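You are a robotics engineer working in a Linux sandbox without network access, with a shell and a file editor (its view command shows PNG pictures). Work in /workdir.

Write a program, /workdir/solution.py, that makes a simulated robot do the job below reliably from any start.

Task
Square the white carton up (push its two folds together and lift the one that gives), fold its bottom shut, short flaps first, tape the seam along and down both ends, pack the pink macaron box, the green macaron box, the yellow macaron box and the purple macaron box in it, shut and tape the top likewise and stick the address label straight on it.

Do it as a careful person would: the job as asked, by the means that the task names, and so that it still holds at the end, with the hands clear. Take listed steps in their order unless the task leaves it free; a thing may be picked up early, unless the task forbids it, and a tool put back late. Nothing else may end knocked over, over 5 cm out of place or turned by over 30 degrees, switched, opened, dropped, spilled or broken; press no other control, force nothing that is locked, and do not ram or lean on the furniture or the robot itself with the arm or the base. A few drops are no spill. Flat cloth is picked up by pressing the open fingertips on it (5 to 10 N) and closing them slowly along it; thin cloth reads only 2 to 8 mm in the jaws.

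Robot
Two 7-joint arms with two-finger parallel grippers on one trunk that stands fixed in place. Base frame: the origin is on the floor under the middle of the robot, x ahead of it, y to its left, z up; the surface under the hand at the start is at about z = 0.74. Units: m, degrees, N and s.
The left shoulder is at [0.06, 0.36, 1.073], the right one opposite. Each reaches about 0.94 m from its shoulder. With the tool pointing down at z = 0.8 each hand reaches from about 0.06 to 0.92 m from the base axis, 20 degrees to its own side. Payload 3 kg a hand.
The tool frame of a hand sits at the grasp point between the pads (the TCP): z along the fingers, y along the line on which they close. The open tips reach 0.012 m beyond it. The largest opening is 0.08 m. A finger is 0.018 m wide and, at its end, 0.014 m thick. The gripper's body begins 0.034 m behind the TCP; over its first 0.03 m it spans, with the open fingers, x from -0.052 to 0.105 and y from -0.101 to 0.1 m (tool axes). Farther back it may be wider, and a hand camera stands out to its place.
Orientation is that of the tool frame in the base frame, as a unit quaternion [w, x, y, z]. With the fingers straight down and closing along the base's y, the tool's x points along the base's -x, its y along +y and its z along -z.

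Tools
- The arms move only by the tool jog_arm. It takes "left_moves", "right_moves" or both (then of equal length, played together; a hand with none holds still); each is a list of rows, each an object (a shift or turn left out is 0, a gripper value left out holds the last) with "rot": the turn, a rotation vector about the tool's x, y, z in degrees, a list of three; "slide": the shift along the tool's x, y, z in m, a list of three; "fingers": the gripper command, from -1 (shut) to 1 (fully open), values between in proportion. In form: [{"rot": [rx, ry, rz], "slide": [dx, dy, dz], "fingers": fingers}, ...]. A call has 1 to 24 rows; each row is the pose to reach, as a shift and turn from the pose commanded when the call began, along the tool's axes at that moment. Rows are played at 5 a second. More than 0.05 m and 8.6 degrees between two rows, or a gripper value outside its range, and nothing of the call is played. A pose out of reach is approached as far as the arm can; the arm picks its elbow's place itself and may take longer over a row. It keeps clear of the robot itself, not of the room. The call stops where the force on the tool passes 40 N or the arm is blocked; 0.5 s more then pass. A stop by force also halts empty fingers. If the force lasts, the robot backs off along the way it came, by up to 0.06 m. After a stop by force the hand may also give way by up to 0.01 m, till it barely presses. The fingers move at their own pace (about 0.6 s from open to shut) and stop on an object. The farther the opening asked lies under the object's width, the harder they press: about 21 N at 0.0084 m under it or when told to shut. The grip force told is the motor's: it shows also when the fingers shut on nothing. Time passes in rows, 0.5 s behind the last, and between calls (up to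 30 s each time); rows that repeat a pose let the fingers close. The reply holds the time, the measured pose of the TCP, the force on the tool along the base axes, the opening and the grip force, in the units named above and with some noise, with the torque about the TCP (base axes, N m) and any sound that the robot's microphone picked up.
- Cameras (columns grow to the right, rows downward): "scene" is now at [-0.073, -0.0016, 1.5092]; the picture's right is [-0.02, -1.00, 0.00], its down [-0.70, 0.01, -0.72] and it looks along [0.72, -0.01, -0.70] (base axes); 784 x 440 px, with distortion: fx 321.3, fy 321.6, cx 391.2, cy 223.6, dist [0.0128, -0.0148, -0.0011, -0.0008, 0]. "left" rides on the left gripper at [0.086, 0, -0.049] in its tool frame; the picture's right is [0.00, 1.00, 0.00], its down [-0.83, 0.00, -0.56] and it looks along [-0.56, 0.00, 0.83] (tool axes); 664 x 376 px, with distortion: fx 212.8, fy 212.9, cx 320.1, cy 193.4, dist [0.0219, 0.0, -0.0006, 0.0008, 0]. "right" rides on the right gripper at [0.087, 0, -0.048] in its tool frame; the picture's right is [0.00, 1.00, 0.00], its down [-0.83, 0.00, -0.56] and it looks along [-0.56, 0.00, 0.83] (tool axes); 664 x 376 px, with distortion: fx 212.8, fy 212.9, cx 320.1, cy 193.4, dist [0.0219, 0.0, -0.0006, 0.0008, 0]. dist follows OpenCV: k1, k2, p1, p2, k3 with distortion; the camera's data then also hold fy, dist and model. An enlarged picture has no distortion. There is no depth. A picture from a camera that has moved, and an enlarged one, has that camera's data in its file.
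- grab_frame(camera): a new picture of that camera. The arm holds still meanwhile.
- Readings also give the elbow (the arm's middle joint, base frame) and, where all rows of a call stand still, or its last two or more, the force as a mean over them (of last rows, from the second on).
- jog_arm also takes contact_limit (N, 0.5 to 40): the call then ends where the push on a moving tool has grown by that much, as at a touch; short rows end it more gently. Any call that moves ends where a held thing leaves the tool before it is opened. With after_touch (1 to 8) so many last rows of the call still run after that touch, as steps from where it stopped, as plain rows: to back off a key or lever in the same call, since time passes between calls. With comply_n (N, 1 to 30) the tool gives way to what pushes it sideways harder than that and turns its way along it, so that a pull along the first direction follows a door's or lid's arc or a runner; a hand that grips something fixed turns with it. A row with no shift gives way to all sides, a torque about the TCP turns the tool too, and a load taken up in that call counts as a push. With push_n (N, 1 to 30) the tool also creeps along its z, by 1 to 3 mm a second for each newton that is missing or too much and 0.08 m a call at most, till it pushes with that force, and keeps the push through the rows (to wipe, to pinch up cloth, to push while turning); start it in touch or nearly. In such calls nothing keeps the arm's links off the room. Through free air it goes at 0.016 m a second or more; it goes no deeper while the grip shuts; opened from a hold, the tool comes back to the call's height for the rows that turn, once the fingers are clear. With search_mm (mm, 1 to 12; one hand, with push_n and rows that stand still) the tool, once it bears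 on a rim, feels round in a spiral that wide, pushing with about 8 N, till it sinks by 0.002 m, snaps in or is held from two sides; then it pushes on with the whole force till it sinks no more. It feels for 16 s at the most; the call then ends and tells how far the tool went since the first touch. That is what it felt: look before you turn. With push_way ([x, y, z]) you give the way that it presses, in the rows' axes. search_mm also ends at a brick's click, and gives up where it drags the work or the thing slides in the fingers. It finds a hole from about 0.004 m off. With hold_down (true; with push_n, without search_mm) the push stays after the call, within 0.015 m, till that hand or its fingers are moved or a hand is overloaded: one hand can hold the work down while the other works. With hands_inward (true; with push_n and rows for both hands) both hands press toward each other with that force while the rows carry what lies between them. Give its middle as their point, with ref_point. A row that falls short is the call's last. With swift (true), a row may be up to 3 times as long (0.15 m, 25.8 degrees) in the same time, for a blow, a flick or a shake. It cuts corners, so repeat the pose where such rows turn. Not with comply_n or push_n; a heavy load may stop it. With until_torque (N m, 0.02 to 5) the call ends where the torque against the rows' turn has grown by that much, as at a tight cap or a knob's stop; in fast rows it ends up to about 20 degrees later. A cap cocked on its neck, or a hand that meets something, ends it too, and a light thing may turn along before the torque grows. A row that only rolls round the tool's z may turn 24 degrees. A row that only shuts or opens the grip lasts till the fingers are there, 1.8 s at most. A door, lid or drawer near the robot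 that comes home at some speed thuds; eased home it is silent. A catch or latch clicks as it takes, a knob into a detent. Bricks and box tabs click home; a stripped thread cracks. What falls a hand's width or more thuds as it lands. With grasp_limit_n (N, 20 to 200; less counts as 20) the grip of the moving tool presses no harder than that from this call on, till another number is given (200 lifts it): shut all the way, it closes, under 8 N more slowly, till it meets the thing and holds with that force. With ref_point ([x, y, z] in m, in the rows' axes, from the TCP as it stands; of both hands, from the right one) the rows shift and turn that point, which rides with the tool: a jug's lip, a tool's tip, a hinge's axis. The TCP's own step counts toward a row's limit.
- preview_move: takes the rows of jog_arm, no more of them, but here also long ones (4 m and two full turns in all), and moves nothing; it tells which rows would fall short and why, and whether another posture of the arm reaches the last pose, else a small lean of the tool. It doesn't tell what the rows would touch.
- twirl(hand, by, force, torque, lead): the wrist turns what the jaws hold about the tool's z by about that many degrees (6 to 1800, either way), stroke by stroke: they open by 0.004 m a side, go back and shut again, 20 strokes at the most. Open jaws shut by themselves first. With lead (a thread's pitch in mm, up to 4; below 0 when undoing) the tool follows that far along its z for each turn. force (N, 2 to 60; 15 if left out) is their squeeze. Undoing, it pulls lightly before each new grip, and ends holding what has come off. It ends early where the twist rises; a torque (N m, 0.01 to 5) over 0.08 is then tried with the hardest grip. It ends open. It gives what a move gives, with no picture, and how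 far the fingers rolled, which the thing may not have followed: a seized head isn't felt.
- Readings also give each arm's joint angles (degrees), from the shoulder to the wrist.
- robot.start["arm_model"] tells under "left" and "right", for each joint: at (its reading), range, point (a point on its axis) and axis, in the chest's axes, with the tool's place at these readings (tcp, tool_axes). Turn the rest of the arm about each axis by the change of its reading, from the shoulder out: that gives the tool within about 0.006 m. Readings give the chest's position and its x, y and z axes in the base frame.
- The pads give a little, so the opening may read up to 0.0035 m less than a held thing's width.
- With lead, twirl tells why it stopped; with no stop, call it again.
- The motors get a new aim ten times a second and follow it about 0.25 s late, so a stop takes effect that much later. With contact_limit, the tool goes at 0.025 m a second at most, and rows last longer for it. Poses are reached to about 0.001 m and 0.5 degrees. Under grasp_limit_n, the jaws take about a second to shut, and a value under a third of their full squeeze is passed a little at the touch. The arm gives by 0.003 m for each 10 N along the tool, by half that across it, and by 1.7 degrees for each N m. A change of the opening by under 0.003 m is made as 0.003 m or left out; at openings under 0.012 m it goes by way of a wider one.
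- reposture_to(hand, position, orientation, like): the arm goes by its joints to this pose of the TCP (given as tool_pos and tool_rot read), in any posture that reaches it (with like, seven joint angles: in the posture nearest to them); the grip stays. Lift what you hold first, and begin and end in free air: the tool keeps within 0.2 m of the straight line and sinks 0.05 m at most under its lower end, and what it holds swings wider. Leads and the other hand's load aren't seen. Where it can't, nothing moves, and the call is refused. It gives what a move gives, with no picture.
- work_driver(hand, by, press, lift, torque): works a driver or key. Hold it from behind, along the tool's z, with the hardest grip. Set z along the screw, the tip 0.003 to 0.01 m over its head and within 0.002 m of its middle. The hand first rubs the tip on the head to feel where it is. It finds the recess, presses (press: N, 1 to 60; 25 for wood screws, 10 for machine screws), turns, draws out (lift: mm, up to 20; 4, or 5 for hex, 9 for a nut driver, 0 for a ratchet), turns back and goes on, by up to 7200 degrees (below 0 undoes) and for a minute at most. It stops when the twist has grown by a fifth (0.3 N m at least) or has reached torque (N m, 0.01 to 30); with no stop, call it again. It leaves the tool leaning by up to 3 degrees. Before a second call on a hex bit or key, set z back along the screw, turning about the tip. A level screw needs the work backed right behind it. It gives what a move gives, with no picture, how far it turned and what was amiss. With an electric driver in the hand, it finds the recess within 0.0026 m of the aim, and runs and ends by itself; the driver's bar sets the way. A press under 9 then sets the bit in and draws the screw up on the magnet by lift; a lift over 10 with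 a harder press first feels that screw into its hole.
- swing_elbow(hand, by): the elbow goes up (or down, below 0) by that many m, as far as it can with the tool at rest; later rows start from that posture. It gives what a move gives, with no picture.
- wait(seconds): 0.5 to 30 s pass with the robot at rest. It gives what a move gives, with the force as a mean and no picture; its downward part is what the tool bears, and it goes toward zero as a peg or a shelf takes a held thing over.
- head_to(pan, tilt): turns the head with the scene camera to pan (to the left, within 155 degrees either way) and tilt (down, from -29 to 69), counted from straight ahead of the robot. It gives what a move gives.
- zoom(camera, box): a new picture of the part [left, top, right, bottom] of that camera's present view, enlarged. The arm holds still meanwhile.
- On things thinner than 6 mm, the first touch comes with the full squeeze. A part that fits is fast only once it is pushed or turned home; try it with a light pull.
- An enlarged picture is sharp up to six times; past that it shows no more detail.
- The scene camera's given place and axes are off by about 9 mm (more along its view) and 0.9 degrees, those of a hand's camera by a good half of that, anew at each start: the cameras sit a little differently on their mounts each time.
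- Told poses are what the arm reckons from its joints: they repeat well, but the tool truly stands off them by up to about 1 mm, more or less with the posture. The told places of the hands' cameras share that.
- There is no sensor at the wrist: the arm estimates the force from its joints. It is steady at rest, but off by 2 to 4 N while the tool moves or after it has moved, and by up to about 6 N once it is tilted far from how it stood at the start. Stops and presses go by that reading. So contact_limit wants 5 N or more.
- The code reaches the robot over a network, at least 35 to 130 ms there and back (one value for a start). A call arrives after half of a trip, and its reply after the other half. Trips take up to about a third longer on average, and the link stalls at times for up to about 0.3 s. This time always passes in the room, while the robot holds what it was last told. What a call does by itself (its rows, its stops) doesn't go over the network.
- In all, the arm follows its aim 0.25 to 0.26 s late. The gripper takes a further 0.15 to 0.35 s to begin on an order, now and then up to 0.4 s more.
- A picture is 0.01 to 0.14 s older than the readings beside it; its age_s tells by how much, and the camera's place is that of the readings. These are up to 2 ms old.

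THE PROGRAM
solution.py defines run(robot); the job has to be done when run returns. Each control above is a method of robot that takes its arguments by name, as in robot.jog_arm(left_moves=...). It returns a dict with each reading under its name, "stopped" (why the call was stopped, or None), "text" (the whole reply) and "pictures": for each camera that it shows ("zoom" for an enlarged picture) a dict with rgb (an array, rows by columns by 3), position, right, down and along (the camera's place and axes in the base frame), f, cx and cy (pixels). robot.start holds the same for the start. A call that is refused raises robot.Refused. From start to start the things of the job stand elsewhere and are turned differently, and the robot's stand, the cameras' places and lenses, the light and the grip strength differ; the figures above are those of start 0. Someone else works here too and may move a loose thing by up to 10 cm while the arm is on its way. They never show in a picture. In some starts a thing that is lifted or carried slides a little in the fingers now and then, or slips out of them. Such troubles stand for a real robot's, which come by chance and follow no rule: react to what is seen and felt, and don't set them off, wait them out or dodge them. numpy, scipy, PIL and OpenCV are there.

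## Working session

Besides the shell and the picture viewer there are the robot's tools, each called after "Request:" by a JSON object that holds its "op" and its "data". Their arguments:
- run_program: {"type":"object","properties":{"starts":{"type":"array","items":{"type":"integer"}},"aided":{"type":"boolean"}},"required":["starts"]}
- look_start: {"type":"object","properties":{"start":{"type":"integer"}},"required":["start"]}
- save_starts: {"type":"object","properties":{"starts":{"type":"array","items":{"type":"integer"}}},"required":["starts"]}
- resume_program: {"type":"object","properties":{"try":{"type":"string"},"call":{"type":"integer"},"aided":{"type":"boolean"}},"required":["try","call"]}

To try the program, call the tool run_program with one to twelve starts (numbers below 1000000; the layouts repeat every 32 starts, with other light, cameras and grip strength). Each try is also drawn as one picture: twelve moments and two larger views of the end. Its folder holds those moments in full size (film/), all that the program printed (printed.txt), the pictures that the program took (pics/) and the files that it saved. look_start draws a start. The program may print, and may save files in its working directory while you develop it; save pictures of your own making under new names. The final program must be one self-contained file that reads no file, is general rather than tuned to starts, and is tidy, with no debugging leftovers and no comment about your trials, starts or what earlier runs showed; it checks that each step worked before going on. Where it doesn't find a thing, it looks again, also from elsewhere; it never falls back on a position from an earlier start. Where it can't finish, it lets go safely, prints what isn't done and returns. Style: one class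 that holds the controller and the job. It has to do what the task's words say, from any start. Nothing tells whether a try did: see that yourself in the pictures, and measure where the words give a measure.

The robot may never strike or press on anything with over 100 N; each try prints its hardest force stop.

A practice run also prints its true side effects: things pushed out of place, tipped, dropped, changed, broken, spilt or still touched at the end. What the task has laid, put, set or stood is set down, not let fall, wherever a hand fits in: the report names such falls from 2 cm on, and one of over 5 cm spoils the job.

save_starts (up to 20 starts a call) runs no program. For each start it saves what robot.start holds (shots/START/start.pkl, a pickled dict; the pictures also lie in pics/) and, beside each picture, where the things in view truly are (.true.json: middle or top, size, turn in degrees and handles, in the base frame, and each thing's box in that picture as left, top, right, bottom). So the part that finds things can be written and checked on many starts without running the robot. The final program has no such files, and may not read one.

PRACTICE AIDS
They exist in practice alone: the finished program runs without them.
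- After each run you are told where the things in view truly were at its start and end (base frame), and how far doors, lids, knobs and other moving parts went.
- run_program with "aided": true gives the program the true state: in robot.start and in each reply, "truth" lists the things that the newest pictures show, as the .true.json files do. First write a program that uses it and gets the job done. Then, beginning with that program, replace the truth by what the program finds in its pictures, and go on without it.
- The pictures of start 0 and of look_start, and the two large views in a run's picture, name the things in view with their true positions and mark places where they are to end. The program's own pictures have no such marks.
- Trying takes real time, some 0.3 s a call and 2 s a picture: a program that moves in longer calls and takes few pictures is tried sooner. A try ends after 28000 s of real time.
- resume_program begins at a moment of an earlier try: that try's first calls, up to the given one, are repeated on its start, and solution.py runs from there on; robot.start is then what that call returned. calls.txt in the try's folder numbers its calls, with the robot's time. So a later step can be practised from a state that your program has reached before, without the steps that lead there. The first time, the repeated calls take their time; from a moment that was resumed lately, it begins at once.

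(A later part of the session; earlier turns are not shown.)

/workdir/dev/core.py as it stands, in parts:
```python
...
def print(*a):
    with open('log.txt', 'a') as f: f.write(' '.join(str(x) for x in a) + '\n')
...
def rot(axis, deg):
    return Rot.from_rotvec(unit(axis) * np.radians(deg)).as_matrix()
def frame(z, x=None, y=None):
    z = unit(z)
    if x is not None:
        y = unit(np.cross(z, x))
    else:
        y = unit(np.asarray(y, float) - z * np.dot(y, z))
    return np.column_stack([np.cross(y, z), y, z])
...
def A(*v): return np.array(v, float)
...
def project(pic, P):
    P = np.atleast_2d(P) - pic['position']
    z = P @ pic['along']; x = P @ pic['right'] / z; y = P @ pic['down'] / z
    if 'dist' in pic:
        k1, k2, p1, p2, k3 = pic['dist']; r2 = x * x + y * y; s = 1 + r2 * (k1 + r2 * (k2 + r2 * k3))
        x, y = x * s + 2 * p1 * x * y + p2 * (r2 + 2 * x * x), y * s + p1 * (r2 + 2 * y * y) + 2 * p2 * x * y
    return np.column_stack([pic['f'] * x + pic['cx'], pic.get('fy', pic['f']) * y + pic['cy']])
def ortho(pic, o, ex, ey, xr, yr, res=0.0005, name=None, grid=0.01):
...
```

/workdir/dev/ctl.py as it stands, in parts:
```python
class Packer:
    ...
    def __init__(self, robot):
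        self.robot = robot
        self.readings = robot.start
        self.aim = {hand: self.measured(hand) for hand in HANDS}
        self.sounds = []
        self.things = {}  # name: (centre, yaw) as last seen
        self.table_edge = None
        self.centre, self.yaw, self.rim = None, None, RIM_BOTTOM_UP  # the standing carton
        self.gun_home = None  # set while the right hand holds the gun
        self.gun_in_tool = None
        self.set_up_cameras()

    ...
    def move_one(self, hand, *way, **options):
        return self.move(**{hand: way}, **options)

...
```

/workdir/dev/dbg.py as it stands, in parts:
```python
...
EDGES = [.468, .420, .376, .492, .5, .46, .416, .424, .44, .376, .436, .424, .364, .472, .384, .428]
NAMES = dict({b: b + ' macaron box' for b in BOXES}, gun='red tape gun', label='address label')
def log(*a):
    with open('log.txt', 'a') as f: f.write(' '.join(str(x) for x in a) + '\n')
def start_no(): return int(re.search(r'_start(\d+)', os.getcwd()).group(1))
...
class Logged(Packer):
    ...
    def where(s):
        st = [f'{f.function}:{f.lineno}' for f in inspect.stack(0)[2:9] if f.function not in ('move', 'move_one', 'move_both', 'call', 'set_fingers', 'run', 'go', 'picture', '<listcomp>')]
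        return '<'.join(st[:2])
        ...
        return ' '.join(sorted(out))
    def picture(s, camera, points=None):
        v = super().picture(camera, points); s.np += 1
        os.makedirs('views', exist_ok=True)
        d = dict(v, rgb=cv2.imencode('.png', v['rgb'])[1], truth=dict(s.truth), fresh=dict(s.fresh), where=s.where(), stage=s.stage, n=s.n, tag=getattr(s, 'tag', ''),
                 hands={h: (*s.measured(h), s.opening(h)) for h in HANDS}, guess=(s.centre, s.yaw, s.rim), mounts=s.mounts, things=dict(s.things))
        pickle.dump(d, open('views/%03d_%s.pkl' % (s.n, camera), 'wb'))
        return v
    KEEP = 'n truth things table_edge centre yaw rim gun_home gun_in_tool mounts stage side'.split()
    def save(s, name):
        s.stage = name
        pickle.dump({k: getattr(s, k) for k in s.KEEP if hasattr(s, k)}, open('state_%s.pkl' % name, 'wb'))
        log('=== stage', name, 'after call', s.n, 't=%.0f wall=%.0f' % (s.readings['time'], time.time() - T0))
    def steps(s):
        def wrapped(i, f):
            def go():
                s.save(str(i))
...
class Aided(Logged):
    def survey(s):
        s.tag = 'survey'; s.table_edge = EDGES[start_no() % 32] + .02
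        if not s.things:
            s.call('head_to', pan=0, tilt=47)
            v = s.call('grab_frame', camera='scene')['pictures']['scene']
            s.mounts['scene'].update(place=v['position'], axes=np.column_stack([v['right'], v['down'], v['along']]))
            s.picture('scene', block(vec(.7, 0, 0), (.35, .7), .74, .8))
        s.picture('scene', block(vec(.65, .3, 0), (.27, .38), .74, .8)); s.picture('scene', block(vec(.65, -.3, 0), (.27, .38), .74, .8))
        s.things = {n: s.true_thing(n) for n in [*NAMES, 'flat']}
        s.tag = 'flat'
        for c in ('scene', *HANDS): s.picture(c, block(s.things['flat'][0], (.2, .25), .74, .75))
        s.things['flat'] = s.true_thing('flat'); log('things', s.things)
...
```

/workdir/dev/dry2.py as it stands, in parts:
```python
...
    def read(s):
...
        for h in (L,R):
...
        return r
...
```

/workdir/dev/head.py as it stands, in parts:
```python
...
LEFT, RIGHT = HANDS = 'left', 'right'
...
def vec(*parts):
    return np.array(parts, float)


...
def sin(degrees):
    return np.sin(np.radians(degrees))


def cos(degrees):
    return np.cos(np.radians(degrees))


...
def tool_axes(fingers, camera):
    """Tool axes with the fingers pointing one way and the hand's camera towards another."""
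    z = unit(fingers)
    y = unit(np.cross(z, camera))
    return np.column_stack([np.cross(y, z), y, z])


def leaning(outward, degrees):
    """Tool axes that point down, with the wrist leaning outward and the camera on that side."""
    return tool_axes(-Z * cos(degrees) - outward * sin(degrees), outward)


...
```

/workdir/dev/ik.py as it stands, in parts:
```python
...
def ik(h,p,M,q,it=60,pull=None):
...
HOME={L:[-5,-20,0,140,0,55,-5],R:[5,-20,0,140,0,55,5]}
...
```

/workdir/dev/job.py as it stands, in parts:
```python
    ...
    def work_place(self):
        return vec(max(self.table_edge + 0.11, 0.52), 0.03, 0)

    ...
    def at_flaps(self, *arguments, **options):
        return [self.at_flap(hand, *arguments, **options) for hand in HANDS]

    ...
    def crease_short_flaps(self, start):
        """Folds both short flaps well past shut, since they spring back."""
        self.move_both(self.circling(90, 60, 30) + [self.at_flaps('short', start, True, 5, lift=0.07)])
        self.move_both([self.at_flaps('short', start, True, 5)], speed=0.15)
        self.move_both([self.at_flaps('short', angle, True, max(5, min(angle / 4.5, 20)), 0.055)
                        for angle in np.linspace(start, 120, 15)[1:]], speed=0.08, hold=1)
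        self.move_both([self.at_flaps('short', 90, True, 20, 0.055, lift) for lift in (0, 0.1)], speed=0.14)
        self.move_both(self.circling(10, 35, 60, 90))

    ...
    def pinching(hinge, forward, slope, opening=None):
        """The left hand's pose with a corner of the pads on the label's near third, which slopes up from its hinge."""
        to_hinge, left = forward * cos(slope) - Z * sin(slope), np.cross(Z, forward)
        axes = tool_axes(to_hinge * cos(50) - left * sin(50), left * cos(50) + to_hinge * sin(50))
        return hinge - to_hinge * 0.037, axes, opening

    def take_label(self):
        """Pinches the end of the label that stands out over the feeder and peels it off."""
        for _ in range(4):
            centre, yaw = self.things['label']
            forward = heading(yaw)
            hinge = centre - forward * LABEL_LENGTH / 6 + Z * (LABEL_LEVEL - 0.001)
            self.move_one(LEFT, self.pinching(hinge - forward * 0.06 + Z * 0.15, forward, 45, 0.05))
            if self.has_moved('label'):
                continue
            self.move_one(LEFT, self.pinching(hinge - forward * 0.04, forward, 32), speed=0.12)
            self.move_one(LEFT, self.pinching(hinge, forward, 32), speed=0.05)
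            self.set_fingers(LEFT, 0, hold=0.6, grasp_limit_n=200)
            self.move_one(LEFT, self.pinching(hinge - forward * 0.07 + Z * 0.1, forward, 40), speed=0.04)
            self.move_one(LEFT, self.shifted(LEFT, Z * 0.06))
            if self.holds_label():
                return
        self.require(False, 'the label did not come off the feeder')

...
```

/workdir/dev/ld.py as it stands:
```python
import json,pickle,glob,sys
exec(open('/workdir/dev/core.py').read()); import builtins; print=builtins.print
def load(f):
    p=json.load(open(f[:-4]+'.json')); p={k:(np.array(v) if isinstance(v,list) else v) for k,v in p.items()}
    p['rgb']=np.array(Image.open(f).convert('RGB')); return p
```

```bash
        return abs(s.fresh['white carton inside']['top'][2] - (.926 if s.rim == RIM_BOTTOM_UP else .847)) < .015
    def check_gun(s):
        s.tag = 'gun in hand'; p, M = s.measured(RIGHT); s.picture(RIGHT); s.picture('scene', block(p - Z * .1, (.15, .15), -.15, .15))
    def seam_is_taped(s): return True
    def label_is_straight(s): return True
    def holds_label(s):
        s.tag = 'label in hand'; p, M = s.measured(LEFT)
        for c in ('scene', *HANDS): s.picture(c, block(p + X * .05, (.12, .1), -.14, .04))
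        t = s.fresh.get('address label'); log('  label', t, 'in tool', t and M.T @ (t['centre'] - p)); return True
def run(robot):
    CLASS(robot).run()
E
cat > mk.py <<'E'
#!/usr/bin/env python3
"""mk.py final | mk.py CLASS [last=N] [from=TRY:STAGE] [see=file] [extra=file]"""
import sys,glob,re,py_compile
a=dict(x.split('=') for x in sys.argv[2:]); D='/workdir/dev/'
src=''.join(open(D+f).read() for f in ('head.py','ctl.py',a.get('see','see0.py'),'job.py'))
if sys.argv[1]!='final':
    res={}
    if 'from' in a:
        t,st=a['from'].split(':')
        for f in sorted(glob.glob(f'/workdir/runs/{t}_start*/state_{st}.pkl')):
            import pickle; res[int(re.search(r'_start(\d+)',f).group(1))]=open(f,'rb').read(); print(f,'call',pickle.load(open(f,'rb'))['n'])
    src+=open(D+'dbg.py').read()+(open(D+a['extra']).read() if 'extra' in a else '')+f'\nRESUME={res!r}\nLAST={a.get("last",7)}\nCLASS={sys.argv[1]}\n'
open('/workdir/solution.py','w').write(src); py_compile.compile('/workdir/solution.py',doraise=True)
E
chmod +x mk.py; ./mk.py Aided
cat > dry2.py <<'E'
"""offline kinematic dry run of the whole job: python3 dry2.py layout [-v]"""
import sys,tempfile
NO=int(sys.argv[1]); exec(open('/workdir/dev/dry.py').read().split("if __name__")[0])
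import importlib.util
sp=importlib.util.spec_from_file_location('sol','/workdir/solution.py'); S=importlib.util.module_from_spec(sp); sp.loader.exec_module(S)
os.chdir(tempfile.mkdtemp('_start%d'%NO))
T={}
for c in ('scene','left','right'): T.update({x['name']:x for x in json.load(open(f'/workdir/shots/{NO}/pics/000_{c}.true.json'))['things']})
T.setdefault('purple macaron box',{'centre':[.85,-.25,.76],'yaw':30})
st=pickle.load(open(f'/workdir/shots/{NO}/start.pkl','rb'))
class F2(Fake):
    def read(s):
        r=Fake.read(s); r['text']='heard: rip snap'
        for h in (L,R):
            if s.g[h]<.001: r[h+'_opening']=.022 if 'gun' in W[0] else .046
        return r
W=['']
class Dry(S.Aided):
    def call(s,control,**k):
        s.n+=1; W[0]=s.where(); s.robot.n=s.n-1
        import io,contextlib; b=io.StringIO()
        with contextlib.redirect_stdout(b): rep=S.Packer.call(s,control,**k)
        if b.getvalue(): builtins.print(s.stage,W[0],b.getvalue().strip())
        return rep
    def picture(s,*a): pass
    def survey(s):
        s.table_edge=S.EDGES[NO]+.02
        if not s.things: s.things={n:s.true_thing(n) for n in [*S.NAMES,'flat']}
    def has_moved(s,*a): return False
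    def find_carton(s,*a): return True
    def holds_label(s): return True
    def plan_slide(s):
        w=super().plan_slide(); cl=s.clutter()
        builtins.print('slide',s.things['flat'],'->',w[-1],'gap %.3f room %.3f'%(min(S.rectangle_gap(cl,*p,(.1373,.195)) for p in w),S.rectangle_gap(cl,*w[-1],(.045,.195)))); return w
f=F2({h:np.array(st[h+'_joint angles'],float) for h in (L,R)}); f.start['truth']=list(T.values())
Dry(f).run(); builtins.print('sim time',round(f.t))
E
time python3 dry2.py 12 | cut -c1-250
```

```text
slide (array([0.6372, 0.031 , 0.    ]), -2.0) -> (array([0.46, 0.04, 0.  ]), np.float64(0.0)) gap 0.022 room 0.045
1 crease_short_flaps:436<fold_bottom:472 !! call 32 clear (0.008, 8, 16, 15) l err 0.000 lim (68, 2) low 0.938 q[27 31  1 96 12 70 30] r err 0.000 lim (36, 4) low 0.924 q[ -6  14  50 135 -52  28  78]
2 roll_tape:538<tape_seam:562 !! call 67 clear (0.088, 0, 24, 0) r err 0.000 lim (3, 4) low 0.973 q[ -4 -36  44 171 124  92 -12]
2 roll_tape:538<tape_seam:566 !! call 68 clear (0.161, 3, 24, 12) r err 0.000 lim (3, 4) low 0.962 q[ -4 -31  42 170 122  91 -16]
2 roll_tape:538<tape_seam:567 !! call 69 clear (0.157, 7, 4, 0) r err 0.000 lim (4, 4) low 0.912 q[ -5 -16  42 168 119  88 -29]
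3 park:213<turn_upright:608 repost left 0.0 0.0 [  6. -13.   0. 125.  11.  67. -88.]
5 crease_short_flaps:436<fold_top:476 !! call 147 clear (0.009, 13, 16, 14) l err 0.000 lim (51, 2) low 0.859 q[ 6 41 26 97 -6 62 40] r err 0.000 lim (26, 4) low 0.845 q[  7  25  34 131 -70  25  93]
5 park:213<shut_long_flaps:466 repost left 0.0 0.0 [  6. -13.   0. 125.  11.  67. -88.]
5 park:213<shut_long_flaps:466 repost right 0.0 0.0 [  6. -13.   0. 125.  11.  67. -88.]
7 take_label:692<stick_label:709 !! call 197 clear (0.54, 6, 31, 26) l err 0.048 lim (0, 7) low 0.765 q[   6   34  -23  125   98   78 -209]
7 park:207<let_go:740 !! call 198 clear (0.447, 12, 24, 26) l err 0.000 lim (3, 7) low 0.803 q[ 14 -14  -7 125   9  67 -87] r err 0.000 lim (49, 4) low 1.152 q[ -9 -14  14 125  14  68 -91]
Stopped because the left hand fell short of its goal. Not done: stick the label on
sim time 434
real	0m13.067s
user	0m12.888s
sys	0m0.155s
```

```bash
cd /workdir/dev; python3 - <<'E'
import re
s=open('job.py').read()
s=s.replace("""axes = tool_axes(to_hinge * cos(50) - left * sin(50), left * cos(50) + to_hinge * sin(50))""","""axes = tool_axes(to_hinge * cos(50) - left * sin(50), -left * cos(50) - to_hinge * sin(50))""")
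s=s.replace("""            self.move_one(LEFT, self.pinching(hinge - forward * 0.06 + Z * 0.15, forward, 45, 0.05))
""","""            self.move_one(LEFT, (hinge - forward * 0.1 + Z * 0.25, leaning(-forward, 0), 0.05),
                          self.pinching(hinge - forward * 0.06 + Z * 0.15, forward, 45))
""")
s=s.replace("""        return vec(max(self.table_edge + 0.11, 0.52), 0.03, 0)""","""        return vec(max(self.table_edge + 0.11, min(0.55, self.table_back - 0.26)), 0.04, 0)""")
s=s.replace("max(5, min(angle / 4.5, 20))","np.clip(angle / 4, 5, 23)").replace("self.at_flaps('short', 90, True, 20, 0.055, lift)","self.at_flaps('short', 90, True, 23, 0.055, lift)")
open('job.py','w').write(s)
s=open('ctl.py').read()
s=s.replace("self.table_edge = None","self.table_edge, self.table_back = None, None  # how far the bare table reaches along x")
open('ctl.py','w').write(s)
s=open('dbg.py').read()
s=s.replace("NAMES = dict(","BACKS = [.964, .888, .792, .96, .932, .956, .88, .912, .952, .844, .828, .88, .82, .932, .836, .868]\nNAMES = dict(")
s=s.replace("s.table_edge = EDGES[start_no() % 32] + .02","s.table_edge = EDGES[start_no() % 32] + .02; s.table_back = BACKS[start_no() % 32]").replace("table_edge centre","table_edge table_back centre")
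open('dbg.py','w').write(s)
s=open('dry2.py').read()
s=s.replace("s.table_edge=S.EDGES[NO]+.02","s.table_edge=S.EDGES[NO]+.02; s.table_back=S.BACKS[NO]")
open('dry2.py','w').write(s)
E
./mk.py Aided; python3 dry2.py 12 -v | grep '^7' | cut -c1-230; for n in 0 2 4 8 10 13; do echo == $n; python3 dry2.py $n | grep -v repost| cut -c1-230; done
```

```text
7 take_label:689<stick_label:710 call 197 clear (0.451, 0, 24, 26) l err 0.000 lim (43, 4) low 0.933 q[-18   8   2 131  75  66  -7]
7 take_label:693<stick_label:710 call 198 clear (0.583, 0, 16, 14) l err 0.000 lim (43, 4) low 0.759 q[-19  32   4 125  90  66 -39]
7 take_label:694<stick_label:710 call 199 clear (0.608, 3, 31, 26) l err 0.000 lim (51, 4) low 0.759 q[-18  36   5 118  90  65 -36]
7 take_label:695<stick_label:710 call 200 clear (0.608, 0, 31, 26) l err 0.000 lim (56, 4) low 0.759 q[-18  36   5 118  90  65 -36]
7 take_label:696<stick_label:710 call 201 clear (0.596, 15, 16, 14) l err 0.000 lim (41, 4) low 0.766 q[-18  13   2 133  81  66 -20]
7 take_label:697<stick_label:710 call 202 clear (0.581, 1, 16, 14) l err 0.000 lim (40, 4) low 0.904 q[-18   6   2 134  78  68 -13]
7 stick_label:717<<module>:36 call 203 clear (0.309, 6, 16, 14) l err 0.000 lim (19, 5) low 0.903 q[  5   3  25 141 145  32 -36]
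7 stick_label:718<<module>:36 call 204 clear (0.312, 0, 16, 0) l err 0.000 lim (16, 5) low 0.872 q[  5   7  24 141 148  35 -42]
7 stick_label:719<<module>:36 call 205 clear (0.32, 0, 16, 0) l err 0.000 lim (17, 5) low 0.866 q[  2  13  28 137 123  28  -3]
7 stick_label:720<<module>:36 call 206 clear (0.02, 9, 4, 14) r err 0.000 lim (48, 4) low 0.860 q[  23   32   13  108   47   35 -103]
7 stick_label:721<<module>:36 call 207 clear (0.018, 2, 1, 12) r err 0.000 lim (65, 2) low 0.842 q[  22   34   14  107   48   33 -105]
7 stick_label:722<<module>:36 call 208 clear (0.017, 0, 1, 10) l err 0.000 lim (37, 4) low 0.866 q[  2  13  28 137 123  28  -3]
7 stick_label:723<<module>:36 call 209 clear (0.013, 5, 1, 12) l err 0.000 lim (30, 4) low 0.867 q[  3   6  30 144 128  28  -3]
7 stick_label:724<<module>:36 call 210 clear (0.045, 0, 1, 12) l err 0.000 lim (16, 4) low 0.906 q[ -1 -22  22 158  98  40  27]
7 park:207<stick_label:725 call 211 clear (0.125, 0, 16, 26) l err 0.000 lim (16, 4) low 0.981 q[ -1 -22  22 158  98  40  27]
7 park:213<stick_label:725 repost left 0.0 0.0 [  6. -13.   0. 125.  11.  67. -88.]
7 stick_label:727<<module>:36 call 213 clear (0.213, 4, 14, 26) r err 0.000 lim (60, 4) low 0.854 q[  24   27   15  114   50   31 -104]
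7 stick_label:728<<module>:36 call 214 clear (0.214, 0, 14, 26) r err 0.000 lim (60, 4) low 0.842 q[  23   30   16  114   51   29 -106]
7 stick_label:727<<module>:36 call 215 clear (0.213, 1, 14, 26) r err 0.000 lim (53, 4) low 0.854 q[  23   23   17  121   54   29 -106]
7 stick_label:728<<module>:36 call 216 clear (0.224, 0, 14, 26) r err 0.000 lim (53, 4) low 0.842 q[  23   27   18  120   56   26 -109]
7 stick_label:729<<module>:36 call 217 clear (0.223, 2, 14, 26) r err 0.000 lim (53, 4) low 0.852 q[  24   23   17  121   54   29 -106]
7 park:207<stick_label:730 call 218 clear (0.2, 1, 14, 15) l err 0.000 lim (49, 4) low 1.152 q[  6 -13   0 125  11  67 -88] r err 0.000 lim (44, 4) low 0.915 q[  7 -13  -1 125  10  67 -88]
== 0
slide (array([0.641 , 0.0434, 0.    ]), 19.0) -> (array([0.548, 0.04 , 0.   ]), np.float64(0.0)) gap 0.019 room 0.047
0 open_and_stand:357<square_up:371 !! call 22 clear (0.227, 0, 14, 14) l err 0.015 lim (13, 2) low 0.795 q[ -9  86  40  32   9 149 -41] r err 0.021 lim (6, 2) low 0.794 q[ -3  93  54  24   6 147 -31]
0 open_and_stand:358<square_up:371 !! call 23 clear (0.159, 10, 12, 26) l err 0.000 lim (21, 2) low 0.835 q[-46  10  57  99   7  92 -76] r err 0.760 lim (0, 2) low 0.767 q[ 36  99  22   6 -39 178 -93]
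0 park:207<let_go:741 !! call 24 clear (0.174, 0, 0, 24) l err 0.000 lim (50, 4) low 1.142 q[ -48  -21   48  124   27   72 -101] r err 2.270 lim (0, 1) low 0.699 q[-164   99  -85    6 -125  134 -209]
Stopped because the right hand fell short of its goal. Not done: square the carton up; fold its bottom shut; tape the bottom; turn the carton upright; pack the boxes; fold the top shut; tape the top; stick the label on
sim time 61
== 2
slide (array([0.606 , 0.0601, 0.    ]), 13.0) -> (array([0.46, 0.03, 0.  ]), np.float64(0.0)) gap 0.025 room 0.071
The carton is packed, taped and labelled.
sim time 468
== 4
slide (array([0.617, 0.048, 0.   ]), 0.0) -> (array([0.58, 0.07, 0.  ]), np.float64(12.0)) gap 0.004 room 0.050
0 open_and_stand:351<square_up:371 !! call 17 clear (0.246, 0, 14, 14) l err 0.002 lim (16, 2) low 0.855 q[ -4  83  23  25  41 146 -30] r err 0.007 lim (11, 2) low 0.854 q[ -8  88  58  31  15 134 -19]
0 open_and_stand:353<square_up:371 !! call 18 clear (0.178, 7, 14, 14) l err 0.000 lim (16, 2) low 0.855 q[ -8  61  17  65  47 123 -40] r err 0.007 lim (5, 2) low 0.854 q[ -1  94  72  21   5 134 -14]
0 open_and_stand:355<square_up:371 !! call 20 clear (0.187, 0, 14, 14) l err 0.010 lim (3, 2) low 0.795 q[ -9  96  62  21   5 141 -24] r err 0.007 lim (4, 2) low 0.793 q[ -3  95  60  22   9 135 -22]
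0 open_and_stand:357<square_up:371 !! call 21 clear (0.235, 0, 14, 14) l err 0.038 lim (4, 2) low 0.795 q[ -8  93  56  20  -1 153 -34] r err 0.035 lim (3, 2) low 0.793 q[ -5  94  61  24   0 146 -28]
0 park:207<let_go:741 !! call 22 clear (-0.127, 14, 28, 28) l err 0.827 lim (0, 2) low 0.773 q[  40   99   17    6  -77  168 -135] r err 0.828 lim (0, 2) low 0.776 q[  41   99   17    6  -77  167 -134]
Stopped because the left hand fell short of its goal. Not done: square the carton up; fold its bottom shut; tape the bottom; turn the carton upright; pack the boxes; fold the top shut; tape the top; stick the label on
sim time 57
== 8
slide (array([ 0.7146, -0.0788,  0.    ]), 4.0) -> (array([0.52, 0.01, 0.  ]), np.float64(-6.0)) gap 0.016 room 0.112
The carton is packed, taped and labelled.
sim time 469
== 10
slide (array([0.645, 0.1  , 0.   ]), 0.0) -> (array([0.516, 0.08 , 0.   ]), np.float64(0.0)) gap 0.020 room 0.090
4 take_box:638<pack_box:652 !! call 135 clear (0.226, 10, 12, 26) r err 0.087 lim (17, 4) low 0.916 q[ 28  76 -10  23  -2  84 -69]
4 park:207<let_go:741 !! call 136 clear (0.223, 2, 14, 26) l err 0.000 lim (49, 4) low 1.152 q[ -3 -14   8 125  13  68 -90] r err 0.009 lim (21, 4) low 0.946 q[ 25 -14 -18 125   6  67 -84]
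Stopped because the right hand fell short of its goal. Not done: pack the boxes; fold the top shut; tape the top; stick the label on
sim time 299
== 13
slide (array([0.695, 0.05 , 0.   ]), 0.0) -> (array([0.552, 0.03 , 0.   ]), np.float64(0.0)) gap 0.025 room 0.095
0 open_and_stand:357<square_up:371 !! call 21 clear (0.227, 0, 14, 14) l err 0.021 lim (5, 2) low 0.795 q[ -6  94  52  17   2 155 -36] r err 0.027 lim (9, 2) low 0.795 q[ -9  90  57  35   3 142 -30]
0 park:207<let_go:741 !! call 22 clear (0.177, 8, 24, 4) l err 0.819 lim (0, 2) low 0.772 q[  39   99   17    6  -75  168 -134] r err 0.000 lim (15, 2) low 0.836 q[-102   33  119  125  -20   70  -64]
Stopped because the right hand fell short of its goal. Not done: square the carton up; fold its bottom shut; tape the bottom; turn the carton upright; pack the boxes; fold the top shut; tape the top; stick the label on
sim time 57
```

```bash
cd /workdir/dev; cat > t3.py <<'E'
exec(open('/workdir/dev/ik.py').read())
E=[];B=[]
for s in range(16):
    st=pickle.load(open(f'../shots/{s}/start.pkl','rb')); pic=dict(st['pictures']['scene']); d=[]; T={}
    for t in json.load(open(f'../shots/{s}/pics/000_scene.true.json'))['things']:
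        T[t['name']]=t
        if 'macaron box' in t['name'] and 'box' in t:
            P=np.array([[i,j,k] for i in(-.5,.5) for j in(-.5,.5) for k in(-.5,.5)])*t['size']@rot(Z,t['yaw']).T+t['centre']; uv=project(pic,P)
            d.append((np.array(t['box'][:2])+t['box'][2:])/2-(uv.min(0)+uv.max(0))/2)
    d=np.median(d,0); pic['cx']+=d[0]; pic['cy']+=d[1]
    im=ortho(pic,A(0,0,.74),Y,X,(-.5,.5),(.3,1.1),res=.004,grid=0).astype(float)+4
    ch=np.log(im[...,2]/im[...,0])
    prof=np.percentile(ch[:,25:-25],20,axis=1); w=np.percentile(prof,25); fl=np.median(prof[:12])
    i=np.argmax(prof<(w+fl)/2)
    col=ch[:,100:150]; wood=(np.abs(col-w)<.15).mean(1); back=np.where(wood>.5)[0].max()
    E.append(round(.3+i*.004,3)); B.append(round(.3+back*.004,3))
    print(s,d,E[-1],B[-1],' '.join('%s(%.2f %.2f y%d r%.2f)'%(n[0:2],*T[n]['centre'][:2],(T[n]['yaw']+90)%180-90,np.hypot(T[n]['centre'][0]-.06,abs(T[n]['centre'][1])-.36)) for n in T if 'macaron box' in n))
print(E,B)
E
python3 t3.py; python3 - <<'E'
exec(open('/workdir/dev/ld.py').read())
ims=[]
for s in (4,2,12,13):
    st=pickle.load(open(f'/workdir/shots/{s}/start.pkl','rb'))
    ims.append(st['pictures']['scene']['rgb'][170:340,280:620])
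Image.fromarray(np.vstack([np.hstack(ims[:2]),np.hstack(ims[2:])])).resize((1360,680),Image.LANCZOS).save('/workdir/pics/m.png')
E
```

```text
0 [-2.6795  1.6416] 0.476 0.976 pi(0.62 0.31 y4 r0.57) gr(0.60 0.46 y-57 r0.55) ye(0.69 -0.49 y-63 r0.64) pu(0.85 -0.44 y-66 r0.80)
1 [3.7114 1.7365] 0.424 0.896 pi(0.57 0.36 y1 r0.52) gr(0.52 0.53 y-50 r0.49) ye(0.72 -0.42 y26 r0.66) pu(0.74 -0.33 y-1 r0.69)
2 [-2.042   1.7713] 0.38 0.804 pi(0.53 0.32 y-11 r0.47) gr(0.50 0.46 y-13 r0.45) ye(0.53 -0.46 y-39 r0.48) pu(0.66 -0.46 y-68 r0.61)
3 [-1.0967 -2.577 ] 0.48 0.944 pi(0.62 0.31 y1 r0.57) gr(0.65 0.41 y16 r0.59) ye(0.64 -0.42 y-48 r0.59) pu(0.78 -0.43 y-90 r0.72)
4 [-0.9403 -6.2691] 0.476 0.892 pi(0.57 0.34 y4 r0.51) gr(0.59 0.52 y-72 r0.56) ye(0.56 -0.39 y76 r0.50) pu(0.75 -0.42 y-8 r0.69)
5 [-4.8972  3.3622] 0.472 0.98 pi(0.58 0.31 y1 r0.53) gr(0.60 0.48 y-24 r0.55) ye(0.62 -0.47 y34 r0.57) pu(0.87 -0.40 y9 r0.81)
6 [0.5493 2.938 ] 0.428 0.9 pi(0.62 0.29 y-8 r0.57) gr(0.59 0.49 y-88 r0.55) ye(0.62 -0.40 y77 r0.56) pu(0.81 -0.45 y64 r0.75)
7 [-1.0779  1.1783] 0.428 0.916 pi(0.58 0.24 y14 r0.54) gr(0.66 0.39 y55 r0.60) ye(0.55 -0.47 y-67 r0.50) pu(0.72 -0.55 y-4 r0.69)
8 [ 5.7342 -5.526 ] 0.424 0.92 pi(0.54 0.39 y-80 r0.48) gr(0.74 0.28 y70 r0.68) ye(0.61 -0.59 y16 r0.60) pu(0.68 -0.47 y0 r0.63)
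9 [-7.3983  0.3424] 0.38 0.844 pi(0.52 0.24 y9 r0.48) gr(0.60 0.38 y-49 r0.54) ye(0.72 -0.57 y-70 r0.69) pu(0.50 -0.48 y-2 r0.45)
10 [-5.3477 -2.3643] 0.432 0.82 pi(0.64 0.38 y-63 r0.58) gr(0.57 0.52 y-15 r0.53) ye(0.59 -0.40 y63 r0.53) pu(0.85 -0.03 y-86 r0.86)
11 [-3.5957  2.8257] 0.432 0.896 pi(0.57 0.21 y1 r0.54) gr(0.63 0.32 y36 r0.57) ye(0.59 -0.57 y12 r0.57) pu(0.78 -0.51 y5 r0.73)
12 [-0.0801  5.6383] 0.38 0.852 pi(0.50 0.34 y34 r0.44) gr(0.67 0.50 y-24 r0.63) ye(0.54 -0.42 y2 r0.48) pu(0.86 -0.39 y-66 r0.80)
13 [-4.11    2.0137] 0.48 0.944 pi(0.80 0.46 y-3 r0.74) gr(0.66 0.35 y4 r0.60) ye(0.83 -0.44 y-38 r0.78) pu(0.73 -0.41 y88 r0.67)
14 [0.8344 0.4569] 0.384 0.84 pi(0.45 0.33 y66 r0.40) gr(0.58 0.42 y68 r0.52) ye(0.48 -0.49 y-44 r0.44) pu(0.75 -0.43 y8 r0.69)
15 [0.6919 0.9427] 0.432 0.876 pi(0.60 0.34 y-8 r0.54) gr(0.59 0.49 y-20 r0.55) ye(0.61 -0.41 y-44 r0.55) pu(0.84 -0.43 y30 r0.78)
[np.float64(0.476), np.float64(0.424), np.float64(0.38), np.float64(0.48), np.float64(0.476), np.float64(0.472), np.float64(0.428), np.float64(0.428), np.float64(0.424), np.float64(0.38), np.float64(0.432), np.float64(0.432), np.float64(0.38), np.float64(0.48), np.float64(0.384), np.float64(0.432)] [np.float64(0.976), np.float64(0.896), np.float64(0.804), np.float64(0.944), np.float64(0.892), np.float64(0.98), np.float64(0.9), np.float64(0.916), np.float64(0.92), np.float64(0.844), np.float64(0.82), np.float64(0.896), np.float64(0.852), np.float64(0.944), np.float64(0.84), np.float64(0.876)]
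```

View /workdir/pics/m.png

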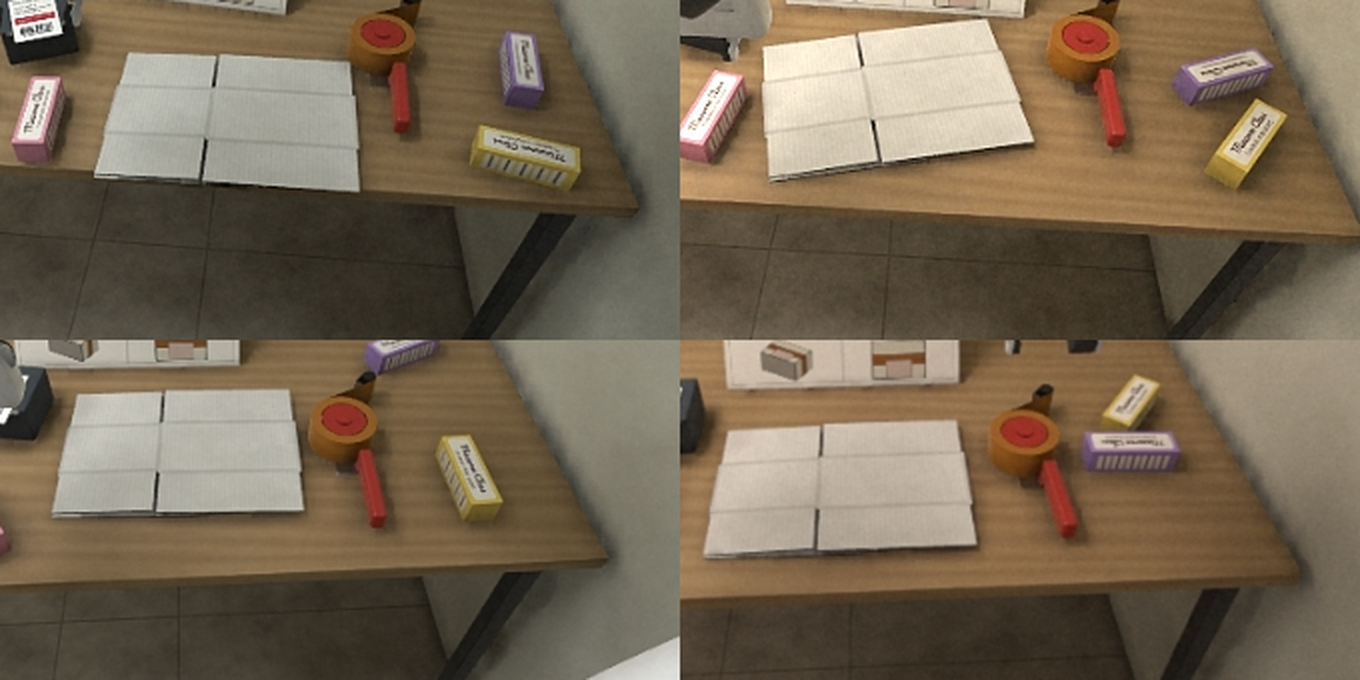

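```bash
cd /workdir/dev; cat > t3.py <<'E'
exec(open('/workdir/dev/ik.py').read())
S=A(.06,-.36,1.073)
for tilt in (0,10,20,30):
  for z in (.785,.885,1.0):
    q=HOME[R]; out=None
    for x in np.arange(.6,1.1,.005):
        M=frame(-Z*np.cos(np.radians(tilt))+X*np.sin(np.radians(tilt)),x=-Y); p=A(x,-.36,z)
        q,e,ea,_=ik(R,p,M,q,it=40)
        if e>.001 or q[3]<33: break
        out=x,np.linalg.norm(p-M[:,2]*.21-S),np.round(q)
    print(tilt,z,out)
for lean in (25,35,45):
  for pitch in (90,82):
    q=HOME[R]; out=None
    for k,x in enumerate(np.arange(.44,.7,.005)):
        t=np.radians(lean); M=rot(Y,min(pitch,k*10))@frame(-Z*np.cos(t)+Y*np.sin(t),x=-Y); p=A(x,.04-.165,.9)
        q,e,ea,_=ik(R,p,M,q,it=60)
        if k>9 and (e>.001 or q[3]<30): break
        out=round(x,3),np.round(q)
    print('lean',lean,pitch,out)
E
python3 t3.py
```

```text
0 0.785 (np.float64(0.8600000000000002), np.float64(0.8037935058209916), array([  1.,  76.,  -2.,  37.,   2.,  67., -90.]))
0 0.885 (np.float64(0.8650000000000002), np.float64(0.8053005650066317), array([  2.,  69.,  -5.,  35.,   5.,  76., -91.]))
0 1.0 (np.float64(0.8500000000000002), np.float64(0.801791119930871), array([  3.,  58.,  -8.,  40.,   7.,  83., -92.]))
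10 0.785 (np.float64(0.8900000000000002), np.float64(0.7976765631889606), array([ -1.,  76.,   2.,  40.,  -2.,  54., -89.]))
10 0.885 (np.float64(0.9000000000000002), np.float64(0.803754006360941), array([  1.,  71.,  -4.,  35.,   4.,  64., -91.]))
10 1.0 (np.float64(0.8900000000000002), np.float64(0.8047366274489774), array([  3.,  61.,  -8.,  36.,   8.,  73., -92.]))
20 0.785 (np.float64(0.9200000000000003), np.float64(0.7933732443311315), array([ -4.,  81.,  10.,  35., -12.,  44., -87.]))
20 0.885 (np.float64(0.9300000000000003), np.float64(0.7982303616698289), array([ -0.,  72.,   0.,  36.,  -0.,  52., -90.]))
20 1.0 (np.float64(0.9250000000000003), np.float64(0.8028618225924614), array([  3.,  64.,  -9.,  35.,   9.,  62., -92.]))
30 0.785 (np.float64(0.9400000000000003), np.float64(0.7822337036706069), array([ -3.,  83.,   7.,  36.,  -9.,  31., -87.]))
30 0.885 (np.float64(0.9550000000000003), np.float64(0.7900238187024371), array([ -7.,  77.,  20.,  34., -24.,  41., -83.]))
30 1.0 (np.float64(0.9550000000000003), np.float64(0.7974657742624254), array([  4.,  67., -10.,  33.,  11.,  50., -93.]))
lean 25 90 (np.float64(0.605), array([  8.,  82.,  -4.,  31.,  61., 142., -40.]))
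lean 25 82 (np.float64(0.615), array([ 10.,  79.,  -9.,  33.,  59., 139., -48.]))
lean 35 90 (np.float64(0.635), array([  9.,  81., -13.,  35.,  74., 137., -39.]))
lean 35 82 (np.float64(0.645), array([ 10.,  79., -16.,  34.,  72., 134., -45.]))
lean 45 90 (np.float64(0.67), array([ 10.,  81., -20.,  36.,  86., 132., -35.]))
lean 45 82 (np.float64(0.68), array([  9.,  82., -20.,  32.,  84., 130., -40.]))
```

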